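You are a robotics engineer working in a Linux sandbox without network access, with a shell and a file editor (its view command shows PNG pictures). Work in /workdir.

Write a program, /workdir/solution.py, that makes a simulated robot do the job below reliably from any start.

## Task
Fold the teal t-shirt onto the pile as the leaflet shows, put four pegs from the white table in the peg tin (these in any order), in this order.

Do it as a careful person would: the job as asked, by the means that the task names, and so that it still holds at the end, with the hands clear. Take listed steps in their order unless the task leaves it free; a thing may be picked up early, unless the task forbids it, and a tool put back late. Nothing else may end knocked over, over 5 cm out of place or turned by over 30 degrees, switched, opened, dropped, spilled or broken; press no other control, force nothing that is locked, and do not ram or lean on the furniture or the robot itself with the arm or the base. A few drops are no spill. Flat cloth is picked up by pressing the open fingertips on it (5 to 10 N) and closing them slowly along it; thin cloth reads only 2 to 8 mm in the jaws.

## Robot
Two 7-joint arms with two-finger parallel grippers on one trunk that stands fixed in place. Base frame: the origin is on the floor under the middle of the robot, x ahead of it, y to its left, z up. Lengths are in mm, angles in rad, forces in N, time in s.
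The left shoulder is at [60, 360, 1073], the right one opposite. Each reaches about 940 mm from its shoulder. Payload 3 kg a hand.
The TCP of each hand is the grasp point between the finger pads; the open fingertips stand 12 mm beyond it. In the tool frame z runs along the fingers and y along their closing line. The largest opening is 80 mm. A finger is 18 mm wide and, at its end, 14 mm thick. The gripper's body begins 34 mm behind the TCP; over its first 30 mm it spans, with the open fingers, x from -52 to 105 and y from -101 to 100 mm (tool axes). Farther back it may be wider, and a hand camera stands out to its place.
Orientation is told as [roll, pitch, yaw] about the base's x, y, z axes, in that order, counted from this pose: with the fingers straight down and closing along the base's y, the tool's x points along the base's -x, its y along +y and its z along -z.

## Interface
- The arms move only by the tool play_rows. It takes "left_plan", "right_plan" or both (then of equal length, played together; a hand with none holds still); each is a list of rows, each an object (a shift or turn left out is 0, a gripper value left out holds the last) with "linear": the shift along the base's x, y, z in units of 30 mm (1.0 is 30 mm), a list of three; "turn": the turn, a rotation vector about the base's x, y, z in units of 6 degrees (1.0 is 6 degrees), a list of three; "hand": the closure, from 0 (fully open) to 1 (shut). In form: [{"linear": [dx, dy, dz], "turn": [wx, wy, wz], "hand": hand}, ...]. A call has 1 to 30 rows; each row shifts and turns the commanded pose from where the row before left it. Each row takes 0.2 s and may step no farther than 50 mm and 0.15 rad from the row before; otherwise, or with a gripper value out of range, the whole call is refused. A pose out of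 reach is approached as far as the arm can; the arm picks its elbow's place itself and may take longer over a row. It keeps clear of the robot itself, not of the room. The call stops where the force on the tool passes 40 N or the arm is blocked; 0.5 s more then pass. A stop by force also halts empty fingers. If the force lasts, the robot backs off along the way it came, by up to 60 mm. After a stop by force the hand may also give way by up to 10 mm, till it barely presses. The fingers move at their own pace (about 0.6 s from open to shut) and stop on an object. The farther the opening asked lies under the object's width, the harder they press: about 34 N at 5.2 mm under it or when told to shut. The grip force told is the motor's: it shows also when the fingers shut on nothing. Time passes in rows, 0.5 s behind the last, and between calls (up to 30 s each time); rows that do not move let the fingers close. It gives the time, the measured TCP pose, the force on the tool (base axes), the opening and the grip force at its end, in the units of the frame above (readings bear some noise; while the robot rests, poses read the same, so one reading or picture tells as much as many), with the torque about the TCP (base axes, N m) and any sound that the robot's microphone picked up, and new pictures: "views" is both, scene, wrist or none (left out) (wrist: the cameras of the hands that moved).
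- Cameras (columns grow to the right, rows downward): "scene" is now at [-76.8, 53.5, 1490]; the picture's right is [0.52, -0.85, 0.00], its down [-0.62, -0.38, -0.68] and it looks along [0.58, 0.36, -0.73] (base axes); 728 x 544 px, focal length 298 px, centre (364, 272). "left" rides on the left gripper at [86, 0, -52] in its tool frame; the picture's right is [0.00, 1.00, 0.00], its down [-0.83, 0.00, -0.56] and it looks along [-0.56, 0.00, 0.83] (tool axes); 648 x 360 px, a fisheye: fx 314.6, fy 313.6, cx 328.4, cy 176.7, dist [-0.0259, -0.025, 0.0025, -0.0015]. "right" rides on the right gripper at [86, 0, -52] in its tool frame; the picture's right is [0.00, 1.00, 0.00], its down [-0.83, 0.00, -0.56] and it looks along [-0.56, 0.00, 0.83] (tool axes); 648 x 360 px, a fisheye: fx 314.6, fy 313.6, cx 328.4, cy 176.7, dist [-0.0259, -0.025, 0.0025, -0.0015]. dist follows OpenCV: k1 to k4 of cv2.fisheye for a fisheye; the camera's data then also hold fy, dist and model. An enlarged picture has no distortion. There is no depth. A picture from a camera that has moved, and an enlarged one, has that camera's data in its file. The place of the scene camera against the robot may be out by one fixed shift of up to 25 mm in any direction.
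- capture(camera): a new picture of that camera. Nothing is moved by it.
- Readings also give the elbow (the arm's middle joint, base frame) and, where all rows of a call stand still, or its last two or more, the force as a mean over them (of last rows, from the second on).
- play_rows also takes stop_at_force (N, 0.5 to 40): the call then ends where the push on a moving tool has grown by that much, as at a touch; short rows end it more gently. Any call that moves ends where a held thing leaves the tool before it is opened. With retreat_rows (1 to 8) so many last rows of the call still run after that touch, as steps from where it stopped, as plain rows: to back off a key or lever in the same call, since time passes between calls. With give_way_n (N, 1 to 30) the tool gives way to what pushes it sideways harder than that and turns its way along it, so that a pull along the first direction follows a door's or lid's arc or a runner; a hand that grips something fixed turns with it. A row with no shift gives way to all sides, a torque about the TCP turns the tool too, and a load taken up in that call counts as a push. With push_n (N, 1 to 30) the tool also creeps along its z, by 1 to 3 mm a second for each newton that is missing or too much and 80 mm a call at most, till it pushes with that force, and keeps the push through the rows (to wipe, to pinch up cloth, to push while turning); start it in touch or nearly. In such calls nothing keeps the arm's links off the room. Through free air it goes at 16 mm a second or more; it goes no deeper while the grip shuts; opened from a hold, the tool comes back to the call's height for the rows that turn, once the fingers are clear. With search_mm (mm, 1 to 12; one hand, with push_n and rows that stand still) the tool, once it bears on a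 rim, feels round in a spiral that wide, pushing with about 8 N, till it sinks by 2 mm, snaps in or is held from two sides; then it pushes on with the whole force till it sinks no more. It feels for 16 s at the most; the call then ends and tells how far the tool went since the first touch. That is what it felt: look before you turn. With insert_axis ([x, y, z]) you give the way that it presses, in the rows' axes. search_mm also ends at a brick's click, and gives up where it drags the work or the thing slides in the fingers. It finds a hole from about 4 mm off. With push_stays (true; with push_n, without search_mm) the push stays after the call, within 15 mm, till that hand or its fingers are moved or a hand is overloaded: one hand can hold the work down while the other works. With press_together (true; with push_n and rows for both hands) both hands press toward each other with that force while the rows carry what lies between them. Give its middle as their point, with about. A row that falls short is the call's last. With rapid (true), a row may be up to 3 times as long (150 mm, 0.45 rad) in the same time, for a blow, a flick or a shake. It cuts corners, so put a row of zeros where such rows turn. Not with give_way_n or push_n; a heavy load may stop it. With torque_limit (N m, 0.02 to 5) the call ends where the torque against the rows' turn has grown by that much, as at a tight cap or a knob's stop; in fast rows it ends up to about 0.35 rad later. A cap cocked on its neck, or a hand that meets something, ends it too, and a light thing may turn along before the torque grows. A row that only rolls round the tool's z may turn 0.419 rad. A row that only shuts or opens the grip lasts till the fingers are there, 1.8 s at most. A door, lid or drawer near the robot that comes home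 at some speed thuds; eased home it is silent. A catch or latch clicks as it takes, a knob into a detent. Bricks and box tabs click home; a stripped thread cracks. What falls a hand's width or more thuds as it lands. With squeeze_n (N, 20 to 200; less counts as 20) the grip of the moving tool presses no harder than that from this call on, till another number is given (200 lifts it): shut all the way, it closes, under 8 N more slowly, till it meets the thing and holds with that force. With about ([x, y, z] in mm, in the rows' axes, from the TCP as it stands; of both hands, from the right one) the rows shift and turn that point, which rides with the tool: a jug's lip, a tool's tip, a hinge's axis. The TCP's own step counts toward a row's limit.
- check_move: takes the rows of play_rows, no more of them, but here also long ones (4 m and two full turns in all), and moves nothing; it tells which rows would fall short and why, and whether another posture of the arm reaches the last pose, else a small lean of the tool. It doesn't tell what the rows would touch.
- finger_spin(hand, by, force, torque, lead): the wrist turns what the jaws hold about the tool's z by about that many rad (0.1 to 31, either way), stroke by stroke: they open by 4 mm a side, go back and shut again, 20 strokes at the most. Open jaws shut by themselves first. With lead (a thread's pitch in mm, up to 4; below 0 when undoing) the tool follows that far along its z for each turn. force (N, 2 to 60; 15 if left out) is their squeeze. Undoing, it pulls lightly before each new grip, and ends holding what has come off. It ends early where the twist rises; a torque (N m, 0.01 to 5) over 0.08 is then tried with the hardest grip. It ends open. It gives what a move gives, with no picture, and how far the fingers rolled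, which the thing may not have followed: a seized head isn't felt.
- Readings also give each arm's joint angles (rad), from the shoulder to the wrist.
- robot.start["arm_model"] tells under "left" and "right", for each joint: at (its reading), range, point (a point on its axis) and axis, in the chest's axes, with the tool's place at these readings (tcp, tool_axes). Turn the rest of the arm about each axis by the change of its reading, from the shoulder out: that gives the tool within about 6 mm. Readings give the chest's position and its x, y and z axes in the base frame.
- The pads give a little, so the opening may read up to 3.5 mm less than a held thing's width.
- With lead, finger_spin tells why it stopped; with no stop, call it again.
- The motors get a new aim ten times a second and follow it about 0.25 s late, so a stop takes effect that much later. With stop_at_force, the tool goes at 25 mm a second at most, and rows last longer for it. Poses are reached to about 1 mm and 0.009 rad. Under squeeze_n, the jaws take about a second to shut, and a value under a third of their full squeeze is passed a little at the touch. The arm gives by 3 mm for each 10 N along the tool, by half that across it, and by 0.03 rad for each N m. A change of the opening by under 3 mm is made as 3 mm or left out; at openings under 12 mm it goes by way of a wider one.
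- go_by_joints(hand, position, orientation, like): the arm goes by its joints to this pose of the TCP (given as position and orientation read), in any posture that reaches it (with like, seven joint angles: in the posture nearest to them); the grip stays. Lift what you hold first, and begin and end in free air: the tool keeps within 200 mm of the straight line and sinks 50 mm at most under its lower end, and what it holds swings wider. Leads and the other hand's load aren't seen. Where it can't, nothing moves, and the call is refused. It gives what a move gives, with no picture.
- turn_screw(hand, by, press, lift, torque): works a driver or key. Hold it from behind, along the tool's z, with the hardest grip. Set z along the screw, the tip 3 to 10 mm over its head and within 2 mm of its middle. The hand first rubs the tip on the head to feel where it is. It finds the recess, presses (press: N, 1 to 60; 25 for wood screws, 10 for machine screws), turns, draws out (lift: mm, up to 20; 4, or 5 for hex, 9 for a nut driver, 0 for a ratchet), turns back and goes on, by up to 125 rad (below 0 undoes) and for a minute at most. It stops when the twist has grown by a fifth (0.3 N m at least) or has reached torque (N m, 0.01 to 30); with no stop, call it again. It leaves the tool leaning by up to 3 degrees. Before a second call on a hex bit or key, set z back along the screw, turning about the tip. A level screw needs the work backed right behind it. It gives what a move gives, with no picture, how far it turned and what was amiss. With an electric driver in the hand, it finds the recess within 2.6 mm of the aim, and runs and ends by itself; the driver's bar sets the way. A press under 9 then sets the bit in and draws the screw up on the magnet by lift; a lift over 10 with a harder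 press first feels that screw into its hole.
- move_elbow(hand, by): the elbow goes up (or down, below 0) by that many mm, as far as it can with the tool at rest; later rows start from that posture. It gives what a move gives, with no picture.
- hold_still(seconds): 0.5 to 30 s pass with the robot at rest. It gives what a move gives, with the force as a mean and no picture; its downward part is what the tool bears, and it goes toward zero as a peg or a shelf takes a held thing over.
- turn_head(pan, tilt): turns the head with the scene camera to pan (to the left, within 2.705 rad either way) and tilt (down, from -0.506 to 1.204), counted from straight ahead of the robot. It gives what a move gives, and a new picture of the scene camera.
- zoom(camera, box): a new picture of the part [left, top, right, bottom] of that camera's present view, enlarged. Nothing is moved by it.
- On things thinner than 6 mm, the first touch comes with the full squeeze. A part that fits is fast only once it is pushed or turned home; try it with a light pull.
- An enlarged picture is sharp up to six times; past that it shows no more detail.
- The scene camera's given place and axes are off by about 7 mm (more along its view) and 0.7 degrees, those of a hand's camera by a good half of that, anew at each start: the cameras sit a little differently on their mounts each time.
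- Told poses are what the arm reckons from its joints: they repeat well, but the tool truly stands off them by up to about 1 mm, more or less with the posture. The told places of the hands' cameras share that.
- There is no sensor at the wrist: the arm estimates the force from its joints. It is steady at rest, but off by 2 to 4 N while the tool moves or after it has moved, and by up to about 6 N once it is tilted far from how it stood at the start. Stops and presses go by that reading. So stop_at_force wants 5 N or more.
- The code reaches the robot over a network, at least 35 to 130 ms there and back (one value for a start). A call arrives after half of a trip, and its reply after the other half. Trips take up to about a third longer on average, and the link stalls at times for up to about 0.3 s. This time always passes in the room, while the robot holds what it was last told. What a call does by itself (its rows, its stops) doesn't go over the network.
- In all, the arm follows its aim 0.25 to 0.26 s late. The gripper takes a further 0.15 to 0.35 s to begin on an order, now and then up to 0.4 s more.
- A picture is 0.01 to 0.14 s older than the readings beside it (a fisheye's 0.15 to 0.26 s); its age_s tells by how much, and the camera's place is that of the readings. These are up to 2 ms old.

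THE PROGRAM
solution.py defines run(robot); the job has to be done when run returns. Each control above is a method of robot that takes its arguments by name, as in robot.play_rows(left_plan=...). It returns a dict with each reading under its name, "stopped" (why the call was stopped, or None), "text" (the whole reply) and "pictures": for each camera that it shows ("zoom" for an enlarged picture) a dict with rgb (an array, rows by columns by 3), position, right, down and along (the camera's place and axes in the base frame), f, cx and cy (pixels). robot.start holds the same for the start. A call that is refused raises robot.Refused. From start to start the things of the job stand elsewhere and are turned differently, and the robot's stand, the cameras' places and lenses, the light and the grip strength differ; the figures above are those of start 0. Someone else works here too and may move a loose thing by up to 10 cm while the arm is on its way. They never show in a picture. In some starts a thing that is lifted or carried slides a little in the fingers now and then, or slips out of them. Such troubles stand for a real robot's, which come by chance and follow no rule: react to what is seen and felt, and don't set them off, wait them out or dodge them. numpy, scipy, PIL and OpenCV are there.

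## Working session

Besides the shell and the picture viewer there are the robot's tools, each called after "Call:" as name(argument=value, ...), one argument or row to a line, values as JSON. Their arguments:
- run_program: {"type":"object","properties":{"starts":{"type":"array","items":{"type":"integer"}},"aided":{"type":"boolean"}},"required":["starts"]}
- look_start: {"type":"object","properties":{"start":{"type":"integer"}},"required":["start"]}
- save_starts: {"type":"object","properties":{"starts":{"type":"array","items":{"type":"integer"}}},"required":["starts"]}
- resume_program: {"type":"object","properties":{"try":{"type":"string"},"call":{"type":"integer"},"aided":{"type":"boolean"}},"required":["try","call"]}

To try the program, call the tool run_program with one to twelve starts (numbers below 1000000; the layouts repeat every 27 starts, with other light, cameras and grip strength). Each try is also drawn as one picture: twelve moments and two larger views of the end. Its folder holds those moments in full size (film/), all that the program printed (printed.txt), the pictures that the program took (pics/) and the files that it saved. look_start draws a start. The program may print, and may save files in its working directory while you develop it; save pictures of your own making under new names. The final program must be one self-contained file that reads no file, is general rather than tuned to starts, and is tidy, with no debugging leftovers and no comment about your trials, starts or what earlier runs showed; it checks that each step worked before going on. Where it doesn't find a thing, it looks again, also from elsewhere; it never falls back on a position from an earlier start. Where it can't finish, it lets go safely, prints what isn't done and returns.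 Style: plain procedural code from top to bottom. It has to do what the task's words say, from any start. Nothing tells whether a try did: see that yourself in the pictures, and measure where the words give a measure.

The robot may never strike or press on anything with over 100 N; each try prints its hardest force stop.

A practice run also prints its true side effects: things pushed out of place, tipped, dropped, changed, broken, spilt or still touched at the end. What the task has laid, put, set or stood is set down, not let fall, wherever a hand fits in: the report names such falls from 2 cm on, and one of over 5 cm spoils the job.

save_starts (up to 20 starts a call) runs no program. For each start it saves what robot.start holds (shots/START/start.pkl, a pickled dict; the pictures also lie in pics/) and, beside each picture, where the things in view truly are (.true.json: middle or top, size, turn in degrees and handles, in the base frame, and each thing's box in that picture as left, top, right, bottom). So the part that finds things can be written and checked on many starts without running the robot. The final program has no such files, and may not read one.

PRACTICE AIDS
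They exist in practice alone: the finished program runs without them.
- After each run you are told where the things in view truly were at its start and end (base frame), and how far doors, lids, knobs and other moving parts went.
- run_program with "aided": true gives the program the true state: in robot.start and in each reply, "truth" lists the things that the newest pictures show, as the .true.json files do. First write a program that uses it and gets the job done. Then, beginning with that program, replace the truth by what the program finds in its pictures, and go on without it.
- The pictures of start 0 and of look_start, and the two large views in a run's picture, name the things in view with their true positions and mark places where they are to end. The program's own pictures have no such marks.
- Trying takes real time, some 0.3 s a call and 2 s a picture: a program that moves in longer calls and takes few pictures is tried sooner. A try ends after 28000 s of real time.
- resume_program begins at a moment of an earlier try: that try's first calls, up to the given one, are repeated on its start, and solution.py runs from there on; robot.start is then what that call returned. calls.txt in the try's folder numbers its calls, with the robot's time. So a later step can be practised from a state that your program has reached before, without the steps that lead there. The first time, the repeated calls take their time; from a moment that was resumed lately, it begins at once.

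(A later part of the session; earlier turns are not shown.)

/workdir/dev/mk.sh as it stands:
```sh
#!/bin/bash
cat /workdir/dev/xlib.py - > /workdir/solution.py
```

```bash
cd /workdir; ls; ls src; wc -l src/*; cat src/mk.sh; cat /tmp/run_full.py
```

```text
__pycache__
dev
pics
runs
shots
solution.py
src
start0
00_head.py
10_motion.py
20_vision.py
30_calibrate.py
40_survey.py
50_pegs.py
60_pile.py
70_shirt.py
75_spread.py
80_fold.py
85_stack.py
99_dev.py
mk.sh
   43 src/00_head.py
  140 src/10_motion.py
   64 src/20_vision.py
   98 src/30_calibrate.py
  171 src/40_survey.py
  129 src/50_pegs.py
   83 src/60_pile.py
  111 src/70_shirt.py
  221 src/75_spread.py
  144 src/80_fold.py
   48 src/85_stack.py
   40 src/99_dev.py
    3 src/mk.sh
 1295 total
#!/bin/bash
# builds a development solution.py: all parts + dev hooks + stdin
cd /workdir/src; cat [0-8]*.py 99_dev.py - > /workdir/solution.py; python3 -m py_compile /workdir/solution.py
def run(robot):
    prep(robot); k=[1,3,4,5,7,10,11,14,16,18,19,21].index(ident(robot))
    state['v']=dict(stroke=k%2,hem=(12,0)[k//2%2],sleeve=((320,10),(300,15),(335,0))[k%3],speed=(22,48)[k//4%2]); log(state['v'])
    try: job()
    except (GiveUp,robot.Refused) as e: log('GIVEUP',e)
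def job():
    clear_pegs(work_area()|pile_area())
    shape=None
    for _ in range(4):
        if spread():
            shape=smooth()
            if shape is not None: break
    if shape is None: return
    state['shape']=shape; dump('smooth.pkl')
    ok=fold_sides(shape); log('sides',ok); dump('sides.pkl')
    if not ok: return
    ok=fold_hem(shape); log('hem',ok); mask=look_at_shirt(); note(mask,shape); dump('hem.pkl')
    if not ok: return
    home=state['home']=state['pile']; dock=dock_for(MAP[mask].mean(0)); log('dock',dock)
    clear_pegs(pile_area(),['right'])
    log('slid',slide_pile(*dock,15,look_at_pile)); dump('dock.pkl')
    log('turn',turn_onto_pile(wrap(shape[2]-180))); 
    if any(holds_cloth(h) for h in HANDS): return
    put_down(); dump('laid.pkl')
    look_at_full_pile(); log('FULL',state['pile'])
    log('back',slide_pile(home['middle'],home['angle'],20,look_at_full_pile,20))
    scene_photo(state['pile']['middle'],170,790); note(mask,centre=state['pile']['middle'],half=170,z=795.); dump()
```

```bash
cd /workdir/src; cat 00_head.py 10_motion.py 20_vision.py
```

```text
"""Fold the teal t-shirt onto the pile as the leaflet shows, then put the four pegs in the tin.

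Lengths are in mm and angles in degrees. A hand's pose is [x, y, z, yaw, lean x, lean y, opening]:
the lean is the way the fingers point off the vertical, as long as the angle.
"""
import cv2
import numpy as np
from scipy import ndimage
from scipy.optimize import least_squares, minimize
from scipy.spatial.transform import Rotation

TABLE = 740.0
TIP = 12.0
HANDS = ("left", "right")
SIDE = {"left": 1, "right": -1}
SHOULDER = {"left": np.array([60.0, 360.0]), "right": np.array([60.0, -360.0])}
REST_JOINTS = [-0.6, -0.5, 0.0, 2.5, 0.0, 1.0, -0.6]
WRIST_CAMERA = np.array([-86.0, 0.0, 52.0])
CAMERA_HOUSING = np.array([-93.4, 0.0, 66.9])
PAD = np.array([0.0, 45.8, -4.3])

PILE = (205.0, 172.0, 8.0)
FULL_PILE = (212.0, 178.0, 66.0)
PILE_REACH = (114.0, 95.0)
PILE_TOP = TABLE + 42
TIN = (137.0, 117.0, 45.0)
PEG = (74.0, 13.0, 16.0)
PEG_CARRY = TABLE + 58

HEM_BITE = 4.0
SHIRT_HALF = np.array([(0, 0), (0, 160), (260, 160), (249, 200), (333, 249), (381, 175), (428, 66), (444, 50), (431, 0)], float)
SHIRT_SIDE = np.concatenate([np.linspace(a, b, 24, endpoint=False) for a, b in zip(SHIRT_HALF, SHIRT_HALF[1:])])
SHIRT = np.r_[SHIRT_SIDE, SHIRT_SIDE[::-1] * [1, -1]]

MAP_STEP = 2.0
MAP = np.stack(np.meshgrid(np.arange(1200, 100, -MAP_STEP), np.arange(950, -950, -MAP_STEP), indexing="ij"), -1)

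state = {}


class GiveUp(Exception):
    """A step that could not be done."""


# ---------------------------------------------------------------- geometry

def unit(v):
    return np.asarray(v, float) / (np.linalg.norm(v) + 1e-9)


def heading(degrees):
    return np.array([np.cos(np.radians(degrees)), np.sin(np.radians(degrees))])


def bearing(v):
    return float(np.degrees(np.arctan2(v[1], v[0])))


def wrap(degrees, period=360.0):
    return (degrees + period / 2) % period - period / 2


def leftward(v):
    return np.array([-v[1], v[0]])


def distance(a, b):
    return float(np.linalg.norm(np.asarray(a[:2]) - np.asarray(b[:2])))


# ---------------------------------------------------------------- moving the arms

def call(control, **arguments):
    """Use one control of the robot and keep its readings."""
    reply = getattr(state["robot"], control)(**arguments)
    state["readings"].update(reply)
    return reply


def reading(hand, name):
    return np.array(state["readings"][hand + "_" + name], float)


def turn_of(pose):
    return Rotation.from_rotvec([pose[5], -pose[4], 0], degrees=True) * Rotation.from_euler("z", pose[3], degrees=True)


def pose_now(hand):
    """The measured pose, with the yaw counted within the wrist's range."""
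    place = reading(hand, "position")
    turn = Rotation.from_euler("xyz", reading(hand, "orientation"))
    fingers = turn.apply([0, 0, -1])
    lean = unit(fingers[:2]) * np.degrees(np.arctan2(np.hypot(*fingers[:2]), -fingers[2]))
    yaw = bearing((turn_of([0, 0, 0, 0, *lean]).inv() * turn).apply([1, 0, 0]))
    middle = bearing(place[:2] - SHOULDER[hand]) - 45 * SIDE[hand]
    return np.array([*place, middle + wrap(yaw - middle), *lean, state["opening"][hand]])


def wrist_distance(hand, place, lean):
    """How far the wrist is from the shoulder with the fingers leaning outward by that angle."""
    cos, sin = heading(lean)
    return np.hypot(distance(place, SHOULDER[hand]) - 207 * sin - 88 * cos, place[2] + 207 * cos - 88 * sin - 1073)


def reaches(hand, xy, lean=0, z=TABLE + TIP):
    return wrist_distance(hand, [xy[0], xy[1], z], lean) < 708 and distance(xy, SHOULDER[hand]) > 270


def easy_yaw(hand, xy, yaw, period=180.0, then=0.0):
    """The yaw, of those a period apart, that keeps the wrist in its range now and after a further turn."""
    middle = bearing(np.asarray(xy[:2]) - SHOULDER[hand]) - (25 if period < 360 else 45) * SIDE[hand] - then / 2
    return middle + wrap(yaw - middle, period)


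def at(xy, z, yaw=np.nan, lean=(0.0, 0.0), opening=np.nan):
    """A waypoint; a yaw or opening that is left out stays as it is."""
    return np.array([xy[0], xy[1], z, yaw, lean[0], lean[1], opening], float)


def with_reach(hand, pose):
    """The pose, leaned outward as far as the distance asks, and kept within the wrist's ranges."""
    outward = unit(pose[:2] - SHOULDER[hand])
    lean = pose[4:6] @ outward
    needed = next((a for a in np.arange(lean, 45) if wrist_distance(hand, pose, a) < 706), max(lean, 45))
    needed = min(needed, 13 + 0.072 * (distance(pose, SHOULDER[hand]) - 300) + 0.08 * (pose[2] - 760))
    middle = bearing(outward) - 45 * SIDE[hand]
    return np.r_[pose[:3], np.clip(pose[3], middle - 158, middle + 158), pose[4:6] + (needed - lean) * outward, pose[6]]


def move(ways, step=45.0, **options):
    """Take the hands through their waypoints together. Tells whether they got to the end."""
    paths = {}
    for hand, way in ways.items():
        paths[hand] = [pose_now(hand)]
        for pose in way:
            paths[hand].append(with_reach(hand, np.where(np.isnan(pose), paths[hand][-1], pose)))
    legs = [np.diff(path, axis=0) for path in paths.values()]
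    counts = np.max([np.maximum(np.linalg.norm(d[:, :3], axis=1) / step, np.linalg.norm(d[:, 3:6], axis=1) / 8)
                     for d in legs], axis=0)
    counts = np.maximum(1, np.ceil(counts - 1e-6)).astype(int)
    plans = {}
    for hand, path in paths.items():
        poses = [path[0]]
        for a, b, count in zip(path, path[1:], counts):
            poses += [np.r_[a[:6] + (b - a)[:6] * (i + 1) / count, b[6]] for i in range(count)]
        plans[hand] = [{"linear": ((b - a)[:3] / 30).tolist(),
                        "turn": ((turn_of(b) * turn_of(a).inv()).as_rotvec(degrees=True) / 6).tolist(),
                        "hand": float(1 - b[6] / 80)} for a, b in zip(poses, poses[1:])]
    for first in range(0, counts.sum(), 30):
        reply = call("play_rows", **{hand + "_plan": plan[first:first + 30] for hand, plan in plans.items()}, **options)
        for hand, plan in plans.items():
            state["opening"][hand] = 80 * (1 - plan[first:first + 30][-1]["hand"])
        if reply["stopped"] or any("out of reach" in key for key in reply):
            return False
    return True


def set_jaws(hands, opening, **options):
    call("play_rows", **{hand + "_plan": [{"hand": 1 - opening / 80}] for hand in hands}, **options)
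    state["opening"].update({hand: opening for hand in hands})


def raised(hand, z):
    """The waypoint straight above the hand."""
    pose = pose_now(hand)
    pose[2] = max(pose[2], z)
    return pose


def rest_pose(hand):
    return at([390, 600 * SIDE[hand]], 1100, 0)


def park(*hands):
    """Lift the hands, swing them out of the scene camera's view, and set the elbows upright again."""
    hands = [hand for hand in hands if distance(pose_now(hand), rest_pose(hand)) > 5]
    if hands:
        move({hand: [raised(hand, 900), rest_pose(hand)] for hand in hands})
    for hand in hands:
        if np.abs(reading(hand, "joint angles") - REST_JOINTS).max() > 0.3:
            log('POSTURE', hand, reading(hand, "joint angles"))
            call("go_by_joints", hand=hand, position=rest_pose(hand)[:3].tolist(), orientation=[0, 0, 0], like=REST_JOINTS)


# ---------------------------------------------------------------- pictures

def corrected(picture):
    """A picture's camera place and axes, with the error found for its mount taken out."""
    error = state["mounts"][picture["camera"]]
    axes = np.array([picture["right"], picture["down"], picture["along"]]).T
    return picture["position"] + axes @ error[:3], axes @ Rotation.from_rotvec(error[3:] / 1000).as_matrix()


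def project(picture, points):
    """The pixels at which a picture shows these points."""
    place, axes = corrected(picture)
    x, y, z = np.moveaxis((np.asarray(points, float) - place) @ axes, -1, 0)
    if picture.get("model") == "fisheye":
        radius = np.hypot(x, y) + 1e-9
        angle = np.arctan2(radius, z)
        scale = angle * np.polyval([*picture["dist"][::-1], 1], angle ** 2) / radius
    else:
        scale = 1 / np.maximum(z, 1.0)
    return np.stack([picture["cx"] + picture["f"] * scale * x,
                     picture["cy"] + picture.get("fy", picture["f"]) * scale * y], -1) - 0.5


def photo(camera, box=None):
    """A new picture, or the enlarged part of one."""
    if box is None:
        picture = call("capture", camera=camera)["pictures"][camera]
    else:
        picture = call("zoom", camera=camera, box=[int(v) for v in box])["pictures"]["zoom"]
    return dict(picture, camera=camera)


def scene_photo(centre, half, z=TABLE):
    """The scene camera's enlarged picture of a square on the table."""
    corners = [[centre[0] + i * half, centre[1] + j * half, z] for i in (-1, 1) for j in (-1, 1)]
    pixels = project(state["overview"], corners)
    height, width = state["overview"]["rgb"].shape[:2]
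    return photo("scene", [*np.maximum(pixels.min(0), 0), *np.minimum(pixels.max(0), [width, height])])


def viewpoint(target, yaw, pitch, reach):
    """The pose from which a hand's camera looks at a point; at a pitch of 34 it looks straight down."""
    pose = at([0, 0], 0, yaw, -pitch * heading(yaw))
    pose[:3] = np.asarray(target) - turn_of(pose).apply(WRIST_CAMERA + reach * np.array([0.56, 0, -0.83]))
    return pose


def grid(centre, half, step):
    """The x and y of a square map seen from above, with the robot at the bottom."""
    offsets = np.arange(half, -half - step / 2, -step)
    return np.stack(np.meshgrid(centre[0] + offsets, centre[1] + offsets, indexing="ij"), -1)


def lifted(xy, z):
    xy = np.asarray(xy, float)
    return np.concatenate([xy, np.broadcast_to(z, xy.shape[:-1])[..., None]], -1)


def top_view(picture, xy, z):
    """The picture's colours at these places of a level plane; black where it does not show them."""
    pixels = project(picture, lifted(xy, z)).astype(np.float32)
    return cv2.remap(picture["rgb"], pixels[..., 0], pixels[..., 1], cv2.INTER_LINEAR)
```

```bash
cd /workdir/src; cat 30_calibrate.py 40_survey.py 50_pegs.py
```

```text
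# ---------------------------------------------------------------- finding how the cameras sit

def disc(radius):
    return cv2.getStructuringElement(cv2.MORPH_ELLIPSE, (2 * int(radius) + 1,) * 2)


def opened(mask, radius):
    return cv2.morphologyEx(mask.astype(np.uint8), cv2.MORPH_OPEN, disc(radius)) > 0


def closed(mask, radius):
    return cv2.morphologyEx(mask.astype(np.uint8), cv2.MORPH_CLOSE, disc(radius)) > 0


def blobs(mask, least=1):
    """The connected parts of a mask, the largest first."""
    labels, count = ndimage.label(mask)
    sizes = np.bincount(labels.ravel(), minlength=count + 1)[1:]
    return [labels == i + 1 for i in np.argsort(-sizes) if sizes[i] >= least]


def black_part(picture, expected, across, half, thinnest, areas, share):
    """The pixel at the middle of a black part of the gripper, sought on a plane through where it should be."""
    points = expected + grid([0, 0], half, 0.4) @ across
    pixels = project(picture, points).astype(np.float32)
    view = cv2.remap(picture["rgb"], pixels[..., 0], pixels[..., 1], cv2.INTER_LINEAR, borderValue=(128, 128, 128))
    light = cv2.GaussianBlur(view.max(-1), (0, 0), 1)
    black = opened(light < (1 - share) * np.percentile(light, 3) + share * np.percentile(light, 65), thinnest / 0.8)
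    middles = [points[part].mean(0) for part in blobs(black) if areas[0] < part.sum() * 0.16 < areas[1]]
    return project(picture, min(middles, key=lambda p: np.linalg.norm(p - expected))) if middles else None


def sightings(picture, pose):
    """Where a picture shows a hand's camera housing, or in its own camera the two finger pads."""
    turn = turn_of(pose)
    if picture["camera"] == "scene":
        points = [pose[:3] + turn.apply(CAMERA_HOUSING)]
        axes = np.linalg.svd([points[0] - picture["position"]])[2][1:]
        pixels = [black_part(picture, points[0], axes, 60, 17, (550, 1500), 0.23)]
    else:
        points = [pose[:3] + turn.apply(PAD * [1, side, 1]) for side in (-1, 1)]
        pixels = [black_part(picture, point, turn.as_matrix().T[1:], 28, 8, (300, 440), 0.47) for point in points]
    return [(picture, point, pixel) for point, pixel in zip(points, pixels) if pixel is not None]


def fit_mount(camera, seen):
    """Fit a camera's mounting error to the sightings. Gives how many of them agree with it."""
    usual = np.array([15, 15, 15, 8, 8, 8] if camera == "scene" else [3, 3, 5, 4, 4, 4])

    def misses(error):
        state["mounts"][camera] = error
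        return np.array([(project(picture, point) - pixel) * np.linalg.norm(point - picture["position"]) / picture["f"]
                         for picture, point, pixel in seen]).reshape(-1, 2)

    error = np.zeros(6)
    for spread in (20, 5, 2, 1):
        weights = 2 / np.hypot(1, np.linalg.norm(misses(error), axis=1, keepdims=True) / spread) ** 2
        error = least_squares(lambda e: np.r_[(misses(e) * weights).ravel(), e / usual], error).x
    return int(np.sum(np.linalg.norm(misses(error), axis=1) < 2))


def learn_white(picture):
    """Keep the colour in which a camera sees the white table."""
    place, axes = corrected(picture)
    view = top_view(picture, grid(place[:2] + axes[:2, 2] * (place[2] - TABLE) / -axes[2, 2], 200, 4), TABLE)
    pixels = view.reshape(-1, 3) + 1.0
    pixels = pixels[(pixels.min(1) > 0.65 * pixels.max(1)) & (pixels.max(1) > 50)]
    if len(pixels) < 100:
        raise GiveUp("the white table is not in view")
    state["white"][picture["camera"]] = np.median(pixels[pixels.sum(1) >= np.median(pixels.sum(1))], axis=0)


def calibrate():
    """Show both hands to the cameras in a few places, and so find the cameras' mounting errors."""
    move({hand: [raised(hand, 1100), rest_pose(hand)] for hand in HANDS})
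    state["overview"] = dict(call("turn_head", pan=0.0, tilt=0.78)["pictures"]["scene"], camera="scene")
    learn_white(state["overview"])
    eye = state["overview"]["position"]
    seen = {camera: [] for camera in state["mounts"]}
    for x, y, z in ((480, 330, 880), (590, 160, 880), (440, 140, 1020), (430, 140, 880)):
        ways = {}
        for hand in HANDS:
            sight = np.array([x, y * SIDE[hand], z]) - eye
            lean = np.degrees(np.arctan2(-sight[2], np.hypot(*sight[:2]))) - 12
            ways[hand] = [at([x, y * SIDE[hand]], z, bearing(sight), -lean * unit(sight[:2]), 80)]
        move(ways)
        for hand in HANDS:
            pose, own = pose_now(hand), photo(hand)
            housing = pose[:3] + turn_of(pose).apply(CAMERA_HOUSING)
            seen["scene"] += sightings(scene_photo(housing, 90, housing[2]), pose)
            seen[hand] += sightings(own, pose)
            if x > 550:
                learn_white(own)
    park(*HANDS)
    if min(fit_mount(camera, seen[camera]) for camera in seen) < 3:
        raise GiveUp("the cameras do not show the hands clearly")


# ---------------------------------------------------------------- finding the things on the table

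def colours(picture, xy, z):
    """Masks of the job's colours at these places of a level plane."""
    view = top_view(picture, xy, z)
    balanced = cv2.GaussianBlur((view + 2.0) / state["white"][picture["camera"]], (0, 0), 0.7)
    hue, strength, light = cv2.split(cv2.cvtColor(balanced.astype(np.float32), cv2.COLOR_RGB2HSV))
    shown = ndimage.binary_erosion(view.any(-1), iterations=2, border_value=1)
    return {"shown": shown,
            "light": light,
            "white": shown & (strength < 0.1) & (light > 0.4),
            "teal": shown & (strength > 0.33) & (hue > 160) & (hue < 205),
            "yellow": shown & (strength > 0.4) & (hue >= 40.5) & (hue < 65),
            "brown": shown & (strength > 0.4) & (hue >= 20) & (hue < 40.5),
            "red": shown & (strength > 0.55) & (np.abs(wrap(hue)) < 16),
            "cream": shown & (strength > 0.1) & (strength < 0.4) & (hue > 15) & (hue < 70) & (light > 0.6)}


def fit_box(picture, points, z, size):
    """Middle, direction and misfit of the box of that size whose outline, seen at mid height z, these points fill."""
    place = corrected(picture)[0]
    slant = (points.mean(0) - place[:2]) * size[2] / (place[2] - z)
    angles = np.arange(0, 360, 5.0)
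    normals = heading(angles).T
    extent = (points @ normals.T).max(0) - np.abs(normals @ slant) / 2
    fits = []
    for angle in np.arange(-90, 90, 1.0):
        rest = extent - np.array(size[:2]) @ np.abs(heading(angles - angle)) / 2
        middle = rest @ normals / 36
        fits.append((np.sqrt(np.mean((rest - normals @ middle) ** 2)), angle, middle))
    misfit, angle, middle = min(fits, key=lambda fit: fit[0])
    return {"middle": middle, "angle": angle, "misfit": misfit}


def within(xy, box, size, margin=0.0):
    """Which of these places lie on a box's footprint."""
    along = heading(box["angle"])
    offset = np.asarray(xy) - box["middle"]
    return (np.abs(offset @ along) < size[0] / 2 + margin) & (np.abs(offset @ leftward(along)) < size[1] / 2 + margin)


def on_table(xy, margin=0.0):
    """Which of these places lie behind the table's near edge."""
    return (np.asarray(xy) - state["edge"]) @ state["inward"] > margin


def edge_at(y):
    return state["edge"][0] - (y - state["edge"][1]) * state["inward"][1] / state["inward"][0]


def find_edge(xy, seen):
    """The table's near edge, from where the white top begins straight ahead of the robot."""
    top = blobs(opened(closed(seen["white"], 2), 12))[0]
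    columns = np.flatnonzero((np.abs(xy[0, :, 1]) < 250) & top.any(0))
    nearest = np.where(top, xy[..., 0], np.inf).min(0)[columns]
    y, gap = xy[0, columns, 1], len(columns) // 2
    slope = np.median((nearest[gap:] - nearest[:-gap]) / (y[gap:] - y[:-gap]))
    state["edge"] = np.array([np.median(nearest - slope * y) + 15, 0.0])
    state["inward"] = unit([1, -slope])
    line = state["edge"] + np.arange(-900, 900, 5.0)[:, None] * leftward(state["inward"])
    rim = on_map(top, line + 10 * state["inward"]) & ~on_map(top, line - 40 * state["inward"])
    ends = line[blobs(ndimage.binary_closing(rim, iterations=8))[0]] @ leftward(state["inward"])
    state["ends"] = ends.min(), ends.max()


def find_leaflet(xy, seen):
    """The part of the map that the leaflet covers, told by its print."""
    coloured = ndimage.binary_dilation(seen["teal"] | seen["yellow"] | seen["brown"] | seen["red"], iterations=8)
    strokes = seen["light"] < 0.85 * cv2.morphologyEx(seen["light"], cv2.MORPH_CLOSE, disc(3))
    paper = ndimage.uniform_filter(seen["white"] * 1.0, 15) > 0.3
    parts = blobs(closed(strokes & paper & ~coloured & seen["shown"] & on_table(xy, 200), 14), 1500)
    if not parts:
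        raise GiveUp("the leaflet is not in view")
    front = xy[parts[0]]
    eye = state["overview"]["position"][:2]
    corners = (xy[0, 0] - np.r_[front, eye + 3 * (front - eye)])[:, ::-1] / MAP_STEP
    mask = cv2.fillConvexPoly(np.zeros(xy.shape[:2], np.uint8), cv2.convexHull(corners.astype(np.int32)), 1)
    state["leaflet"] = cv2.dilate(mask, disc(25 / MAP_STEP)) > 0


def on_map(mask, xy):
    """A mask of the table's map, read at other places."""
    index = np.round((MAP[0, 0] - np.asarray(xy)) / MAP_STEP).astype(int)
    return mask[np.clip(index[..., 0], 0, mask.shape[0] - 1), np.clip(index[..., 1], 0, mask.shape[1] - 1)]


def gap_to(mask):
    """How far each place of the table's map is from a mask."""
    return cv2.distanceTransform((~mask).astype(np.uint8), cv2.DIST_L2, 5).clip(0, 1000) * MAP_STEP


def usable(xy):
    """Which of these places lie on the table and in front of the leaflet."""
    along = np.asarray(xy) @ leftward(state["inward"])
    return on_table(xy) & (along > state["ends"][0] - 60) & (along < state["ends"][1] + 60) & ~on_map(state["leaflet"], xy)


def find_pile(picture, near):
    xy = grid(near, 260, 1.5)
    seen = colours(picture, xy, PILE_TOP - 13)
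    parts = blobs(opened(seen["yellow"] & usable(xy), 4), 8000)
    pile = fit_box(picture, xy[parts[0]], PILE_TOP - 13, PILE) if parts else None
    if pile is None or pile["misfit"] > 15:
        return None
    flower = ndimage.binary_fill_holes(parts[0]) & ~parts[0]
    if flower.any() and (xy[flower].mean(0) - pile["middle"]) @ heading(pile["angle"]) > 0:
        pile["angle"] = wrap(pile["angle"] + 180)
    return pile


def find_tin(picture, near):
    xy = grid(near, 220, 1.5)
    seen = colours(picture, xy, TABLE + TIN[2] / 2)
    red = seen["red"] & usable(xy) & ~ndimage.binary_dilation(opened(seen["yellow"], 5), iterations=30)
    parts = blobs(closed(red, 4), 3500)
    tin = fit_box(picture, xy[parts[0]], TABLE + TIN[2] / 2, TIN) if parts else None
    return tin if tin and tin["misfit"] < 12 else None


def find_pegs(picture, xy, step):
    """The pegs that lie on the table in a picture; one that the shirt touches or hides is not free."""
    seen = colours(picture, xy, TABLE + PEG[2] / 2)
    others = opened(seen["yellow"], 6 / step) | opened(seen["red"], 4 / step)
    others = ndimage.binary_fill_holes(closed(others, 25 / step) | seen["teal"])
    brown = seen["brown"] & usable(xy) & (cv2.dilate((others & ~seen["teal"]).astype(np.uint8), disc(5 / step)) == 0)
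    gap = ndimage.distance_transform_edt(~opened(seen["teal"], 3 / step)) * step
    pegs = []
    for part in blobs(closed(opened(brown, 1.6 / step), 4 / step), 250 / step ** 2):
        peg = fit_box(picture, xy[part], TABLE + PEG[2] / 2, PEG)
        jaws = within(xy, peg, (24, 56))
        peg["free"] = peg["misfit"] < 8.5 and not np.any(gap[jaws | part] < 2)
        pegs.append(peg)
    return pegs


def survey(hands=HANDS):
    """Look over the whole table with the scene camera: its map, the pegs on it, and the room between things."""
    park(*hands)
    tiles = [scene_photo([680, y], 340) for y in (480, -480, 0)]
    seen = colours(state["overview"], MAP, TABLE)
    for tile in tiles:
        part = colours(tile, MAP, TABLE)
        seen = {name: np.where(part["shown"], part[name], seen[name]) for name in seen}
    if "edge" not in state:
        find_edge(MAP, seen)
        find_leaflet(MAP, seen)
    pegs = []
    for tile, low, high in zip(tiles, (240, -1000, -240), (1000, -240, 240)):
        pegs += [peg for peg in find_pegs(tile, MAP, MAP_STEP) if low - 5 < peg["middle"][1] < high + 5
                 and all(distance(peg["middle"], other["middle"]) > 15 for other in pegs)]
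    things = opened(seen["teal"] | seen["yellow"] | seen["brown"] | seen["red"], 1) & usable(MAP)
    along = MAP @ leftward(state["inward"])
    clear = usable(MAP) & ~on_table(MAP, 600) & (along > state["ends"][0]) & (along < state["ends"][1])
    state["room"] = gap_to(~clear | ndimage.binary_fill_holes(things))
    state["heights"] = np.select([gap_to(opened(seen["teal"], 3) & usable(MAP)) < 100,
                                  gap_to(opened(seen["red"] | seen["yellow"], 3) & usable(MAP)) < 60],
                                 [TABLE + 120, TABLE + 72], PEG_CARRY)
    return seen, pegs


def locate(name, colour, finder, seen):
    """Find the pile or the tin: roughly in the table's map, then closely in an enlarged picture."""
    for part in blobs(opened(seen[colour], 4) & usable(MAP), 800)[:3]:
        near = MAP[part].mean(0)
        found = finder(scene_photo(near, 210), near)
        if found:
            state[name] = found
            return
    raise GiveUp("the %s is not in view" % name)


# ---------------------------------------------------------------- pegs

def holds_peg(hand):
    return 5 < reading(hand, "opening") < 26


def pick_peg(hand, peg, lean=0.0):
    """Take a peg across its middle, with the fingers leaning along it by that angle."""
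    for _ in range(3):
        yaw = easy_yaw(hand, peg["middle"], peg["angle"])
        move({hand: [raised(hand, 880), at(peg["middle"], 880, yaw, opening=80)]})
        close = find_pegs(photo(hand), grid(peg["middle"], 150, 1.0), 1.0)
        close = [other for other in close if other["free"]]
        if not close:
            return False
        expected, peg = peg, min(close, key=lambda other: distance(other["middle"], peg["middle"]))
        if distance(peg["middle"], expected["middle"]) < 15:
            break
    yaw = easy_yaw(hand, peg["middle"], peg["angle"])
    leaning = lean * heading(yaw)
    move({hand: [at(peg["middle"], TABLE + 50, yaw, leaning, 40)]})
    if move({hand: [at(peg["middle"], TABLE + 16, yaw, leaning)]}, stop_at_force=15):
        set_jaws([hand], 0, squeeze_n=40)
    move({hand: [raised(hand, PEG_CARRY)]}, step=25)
    if not holds_peg(hand):
        set_jaws([hand], 60)
    return holds_peg(hand)


def carry_peg(hand, pose):
    """Carry the peg to above its place, as low as the things on the way allow."""
    start = pose_now(hand)
    way = start[:2] + np.linspace(0, 1, 40)[:, None] * (pose[:2] - start[:2])
    height = on_map(state["heights"], way).max()
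    move({hand: [raised(hand, height), np.r_[pose[:2], max(height, pose[2]), pose[3:]], pose]}, step=35)
    return holds_peg(hand)


def set_peg_down(hand, floor, highest):
    """Lower the peg till it rests, and let go unless it rests too high."""
    pose = pose_now(hand)
    move({hand: [np.r_[pose[:2], floor + 16, pose[3:]]]}, stop_at_force=7)
    rests = reading(hand, "position")[2] < highest
    if rests:
        set_jaws([hand], 30)
    move({hand: [raised(hand, 830)]}, step=20)
    return rests


def shift_peg(hand, peg, spot):
    """Lay a peg on another spot of the table."""
    if pick_peg(hand, peg) and carry_peg(hand, at(spot, PEG_CARRY, easy_yaw(hand, spot, bearing(spot - SHOULDER[hand])))):
        set_peg_down(hand, TABLE, np.inf)


def peg_into_tin(peg, count):
    """Lay a peg in the tin; the pegs go side by side in two layers."""
    def place():
        outward = unit(state["tin"]["middle"] - SHOULDER["left"])
        spot = state["tin"]["middle"] - 6 * outward + (13 if count % 2 else -13) * leftward(outward)
        pose = with_reach("left", at(spot, TABLE + 30, bearing(outward)))
        pose[2] = TABLE + 70
        return pose

    if not pick_peg("left", peg, min(22, np.linalg.norm(place()[4:6]))):
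        return False
    for attempt in range(3):
        if not carry_peg("left", place()):
            return False
        if set_peg_down("left", TABLE + 4, TABLE + 52 + 20 * attempt):
            return True
        locate("tin", "red", find_tin, survey()[0])
    return False


def in_easy_reach(hand, xy):
    gap = np.linalg.norm(np.asarray(xy) - SHOULDER[hand], axis=-1)
    return (gap > 330) & (gap < 785)


def free_spot(allowed, near):
    """The allowed spot with room for a peg and the fingers that is nearest to a place."""
    for room in (75, 60, 48):
        spots = MAP[allowed & (state["room"] > room)]
        if len(spots):
            return spots[np.argmin(np.linalg.norm(spots - near, axis=1))]
    return None


def hand_over_spot(peg):
    return free_spot(in_easy_reach("left", MAP) & in_easy_reach("right", MAP), peg["middle"])


def clear_pegs(area, hands=HANDS):
    """Move the pegs that can be taken out of an area of the map, to the tin's side where they can get there."""
    for _ in range(12):
        pegs = [peg for peg in survey(hands)[1] if peg["free"] and on_map(area, peg["middle"])
                and any(reaches(hand, peg["middle"], 10) for hand in hands)]
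        if not pegs:
            return
        peg = max(pegs, key=lambda other: other["middle"][1])
        hand = next(hand for hand in hands if reaches(hand, peg["middle"], 10))
        spot = hand_over_spot(peg) if hand == "right" and len(hands) == 2 else None
        if spot is None:
            spot = free_spot(in_easy_reach(hand, MAP) & ~area, [500, 450 * SIDE[hand]])
        if spot is None:
            return
        shift_peg(hand, peg, spot)


def pegs_into_tin():
    """Put every peg that lies on the table in the tin. Gives how many went in."""
    count = 0
    for _ in range(20):
        seen, pegs = survey()
        pegs = [peg for peg in pegs if peg["misfit"] < 12]
        if not pegs:
            break
        locate("tin", "red", find_tin, seen)
        peg = max(pegs, key=lambda other: other["middle"][1])
        if reaches("left", peg["middle"], 15):
            count += peg_into_tin(peg, count)
        elif reaches("right", peg["middle"], 25) and hand_over_spot(peg) is not None:
            shift_peg("right", peg, hand_over_spot(peg))
        else:
            break
    return count
```

```bash
cd /workdir/src; cat 60_pile.py 70_shirt.py
```

```text
# ---------------------------------------------------------------- sliding the pile

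def pusher(middle, direction, back, yaw, lean):
    """The right hand's pose against a side of the pile, as low as its body lets it go over the pile's edge."""
    pose = with_reach("right", at(middle - back * heading(direction), TABLE + (24 if lean else 17), yaw, lean * heading(direction), 80))
    cos, sin = heading(max(0.0, -pose[4:6] @ heading(direction)))
    pose[2] = max(pose[2], PILE_TOP + 3 - 34 * cos + 52 * sin)
    return pose


def push_pile(side, goal, goal_angle, lean):
    """Push a side of the pile with both open fingers; side is the push's direction, counted from the collar's."""
    middle, direction = state["pile"]["middle"], state["pile"]["angle"] + side
    slant = np.clip(wrap(bearing(goal - middle) - direction), -14, 14)
    shift = (goal - middle) @ heading(direction) / heading(slant)[0] * heading(direction + slant)
    turn = np.clip(wrap(goal_angle - state["pile"]["angle"]), *np.linalg.norm(shift) / np.array([-9, 9]))
    back = PILE_REACH[side % 180 // 90] + 7
    leans = lean or not reaches("right", middle - (back + 20) * heading(direction))
    yaw = easy_yaw("right", middle, direction, 360 if leans else 180, turn)
    start = pusher(middle, direction, back + 20, yaw, lean)
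    move({"right": [raised("right", 900), at(start, 900, yaw, opening=80), np.r_[start[:2], TABLE + 80, start[3:]]]})
    if move({"right": [start]}, stop_at_force=12):
        move({"right": [pusher(middle + share * shift, direction + share * turn, back, yaw + share * turn, lean)
                        for share in np.linspace(0, 1, 6)]}, step=10)
    last = pose_now("right")
    last[:2] -= 15 * heading(direction + turn)
    move({"right": [last, np.r_[last[:2], TABLE + 90, last[3:]], at(last, 900)]}, step=30)
    park("right")


def slide_pile(goal, goal_angle, tolerance, look, lean=0.0):
    """Bring the pile to a place by pushes on its sides, looking after each. Tells whether it is there."""
    for _ in range(5):
        pile = state["pile"]
        if distance(pile["middle"], goal) < tolerance:
            return True
        lengths = {side: (goal - pile["middle"]) @ heading(pile["angle"] + side) for side in (180, 270, 90, 0)}
        side = next(side for side in lengths if lengths[side] > max(0.6 * tolerance, 0.27 * max(lengths.values())))
        push_pile(side, goal, goal_angle, lean)
        look()
        log('PILE', side, state['pile']['middle'], state['pile']['angle'], [(t['centre'], t['yaw']) for n in ('yellow', 'red') for t in truth('folded %s t-shirt' % n)])
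    return distance(state["pile"]["middle"], goal) < tolerance


def look_at_pile():
    near = state["pile"]["middle"]
    found = find_pile(scene_photo(near, 330), near)
    if found:
        state["pile"] = found
    else:
        locate("pile", "yellow", find_pile, survey()[0])


def look_at_full_pile():
    """Find the pile with the teal shirt on it."""
    pile = state["pile"]
    picture, xy = scene_photo(pile["middle"], 360, PILE_TOP), grid(pile["middle"], 420, 2.0)
    seen = colours(picture, xy, TABLE + FULL_PILE[2] / 2)
    parts = blobs(closed(opened((seen["teal"] | seen["yellow"] | seen["red"]) & ~on_map(state["leaflet"], xy), 1), 2), 5000)
    if not parts:
        raise GiveUp("the pile is not in view")
    found = fit_box(picture, xy[max(parts, key=lambda part: np.sum(part & seen["teal"]))], TABLE + FULL_PILE[2] / 2, FULL_PILE)
    state["pile"] = dict(found, angle=pile["angle"] + wrap(found["angle"] - pile["angle"], 90))


def dock_for(packet):
    """The nearest place and angle for the pile at which both hands reach over it, beside the folded shirt."""
    pile = state["pile"]
    for place in sorted(grid([600, -300], 200, 10).reshape(-1, 2), key=lambda xy: distance(xy, pile["middle"])):
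        angle = np.clip(5, pile["angle"], pile["angle"] + distance(place, pile["middle"]) / 13)
        axes = np.array([heading(angle), heading(angle + 90)])
        corners = place + np.array([(1, 1), (1, -1), (-1, 1), (-1, -1)]) * PILE_REACH @ axes
        if (distance(place + [125, 64] @ axes, SHOULDER["left"]) < 890 and usable(corners).all()
                and corners[:, 1].max() < packet[1] - 175):
            return place, angle
    raise GiveUp("there is no place for the pile within reach of both hands")


def pile_area():
    """The part of the map over which the pile and the hand that pushes it may pass."""
    ends = np.array([state["pile"]["middle"], dock_for(state["hem"])[0]])
    return np.all((MAP > ends.min(0) - 190) & (MAP < ends.max(0) + 190), -1)

# ---------------------------------------------------------------- seeing the shirt

def shirt_mask(picture, z=TABLE + 3):
    """The part of the table's map that the shirt covers; what hangs over the edge is counted as if it lay flat."""
    over = np.maximum(0, (state["edge"] - MAP) @ state["inward"] - 10) * (picture["camera"] == "scene")
    seen = colours(picture, MAP + 0.6 * over[..., None] * state["inward"], z - 0.85 * over)
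    teal = opened(seen["teal"] & ~state["leaflet"] & ~on_table(MAP, 620), 1)
    flower = gap_to(closed(opened(seen["cream"], 2) & on_table(MAP) & (gap_to(teal) < 40), 14)) < 6
    parts = blobs(closed(teal | flower, 1), 300)
    parts = [part for part in parts if np.count_nonzero(part & teal) > 0.5 * np.count_nonzero(part)]
    state["peg_gap"] = gap_to(opened(seen["brown"], 1) & usable(MAP) & (gap_to(flower) > 10))
    state["flower"] = flower
    return ndimage.binary_fill_holes(parts[0]) if parts else np.zeros_like(teal)


def look_at_shirt(hands=HANDS):
    """The shirt's mask from the scene camera, with these hands out of the way."""
    park(*hands)
    rough = MAP[shirt_mask(photo("scene"))]
    if not len(rough):
        raise GiveUp("the shirt is not in view")
    return shirt_mask(scene_photo((rough.min(0) + rough.max(0)) / 2, np.ptp(rough, axis=0).max() / 2 + 50))


def laid(shape, points):
    """Where points of the shirt's pattern lie for a shape: [x, y, collar's way, way of a fold, fold's distance]."""
    points = np.asarray(points, float) - [225, 0]
    points = points - 2 * np.maximum(0, points @ heading(shape[3]) - shape[4])[..., None] * heading(shape[3])
    return shape[:2] + points @ [heading(shape[2]), heading(shape[2] + 90)]


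def drawn(shape, xy):
    """Which places of a square map the shirt covers in that shape."""
    corners = ((xy[0, 0] - laid(shape, SHIRT))[:, ::-1] / (xy[0, 0, 0] - xy[1, 0, 0]) * 16).astype(np.int32)
    folded = (SHIRT - [225, 0]) @ heading(shape[3]) > shape[4]
    canvas = np.zeros(xy.shape[:2], np.uint8)
    for part in (folded, ~folded):
        if part.any():
            cv2.fillPoly(canvas, [corners[part]], 1, shift=4)
    return canvas > 0


def fit_shirt(mask, folds):
    """The shape, flat or folded once, that is most like the mask, and the share by which they differ."""
    middle = MAP[mask].mean(0)
    xy = grid(middle, 360, 4)
    seen = on_map(mask, xy)

    def misfit(shape):
        return np.count_nonzero(drawn(shape, xy) ^ seen) / np.count_nonzero(seen)

    shapes = []
    for fold in folds:
        offset = xy[drawn(np.r_[middle, 0, fold], xy)].mean(0) - middle
        shapes += [np.r_[middle - offset @ [heading(way), heading(way + 90)], way, fold] for way in range(0, 360, 12)]
    steps = np.r_[np.zeros((1, 5)), np.diag([10, 10, 5, 8, 15])]
    fits = [minimize(misfit, shape, method="Nelder-Mead", options={"initial_simplex": shape + steps, "maxfev": 250})
            for shape in sorted(shapes, key=misfit)[:12]]
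    best = min(fits, key=lambda fit: fit.fun)
    return best.x, best.fun


def fit_flat(mask):
    """The flat shape with its collar toward the robot that holds the mask, and the share of it that is bare."""
    middle = MAP[mask].mean(0)
    xy = grid(middle, 330, 2)
    seen, top = on_map(mask, xy), on_table(xy, -10)

    def misfit(place):
        pattern = drawn(np.r_[place, 0, 400], xy)
        return np.sum(top * ((pattern & ~seen) + 2 * (seen & ~pattern))) / np.count_nonzero(pattern)

    start = np.r_[middle, 180]
    fit = minimize(misfit, start, method="Nelder-Mead", options={"initial_simplex": start + np.eye(4, 3) * 8})
    return np.r_[fit.x, 0, 400], fit.fun


def straight_hem(mask):
    """The corners, each with its outward direction, of the nearest straight edge that is like the hem."""
    outline = max(cv2.findContours(opened(mask, 3).astype(np.uint8), cv2.RETR_EXTERNAL, cv2.CHAIN_APPROX_NONE)[0], key=len)
    columns, rows = cv2.approxPolyDP(outline, 9 / MAP_STEP, True)[:, 0].T
    found = []
    for before, a, b, after in zip(*(np.roll(MAP[rows, columns], -i, axis=0) for i in range(4))):
        along, sides = unit(b - a), (before - a, after - b)
        square = all(np.linalg.norm(side) > 70 and unit(side) @ leftward(along) > 0.93 for side in sides)
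        if square and 285 < distance(a, b) < 335:
            found.append([(a, unit(-along - leftward(along))), (b, unit(along - leftward(along)))])
    return min(found, key=lambda corners: corners[0][0][0] + corners[1][0][0], default=None)


def in_pattern(shape, mask):
    """The mask's points counted from the flat shape's hem toward its collar, and from its middle line."""
    return (MAP[mask] - shape[:2]) @ np.array([heading(shape[2]), heading(shape[2] + 90)]).T + [225, 0]


def best_bite(mask, near, outward, yaw, window, inset):
    """The place near a corner, farthest in its outward direction, at which both fingertips come down on cloth."""
    xy = grid(near, window, 2.0).reshape(-1, 2)
    fits = (np.linalg.norm(xy - near, axis=1) < window) & (on_map(state["peg_gap"], xy) > 32) & on_table(xy, 12)
    for offset in np.array([(0, 0), (1, 0), (-1, 0), (0, 1), (0, -1)]) * inset:
        fits &= on_map(mask, xy + offset @ [heading(yaw), heading(yaw + 90)])
    return xy[fits][np.argmax(xy[fits] @ outward)] if fits.any() else None


def flower_shows(x, y, z):
    """Whether the flower faces the robot on the shirt that hangs by its hem from this place."""
    patch = grid([z - 300, y], 70, 2.0)
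    picture = scene_photo([x, y], 220, z - 280)
    seen = colours(picture, np.stack([np.full(patch.shape[:2], x), patch[..., 1]], -1), patch[..., 0])
    return np.mean(seen["cream"] | seen["brown"] | seen["red"]) > 0.06
```

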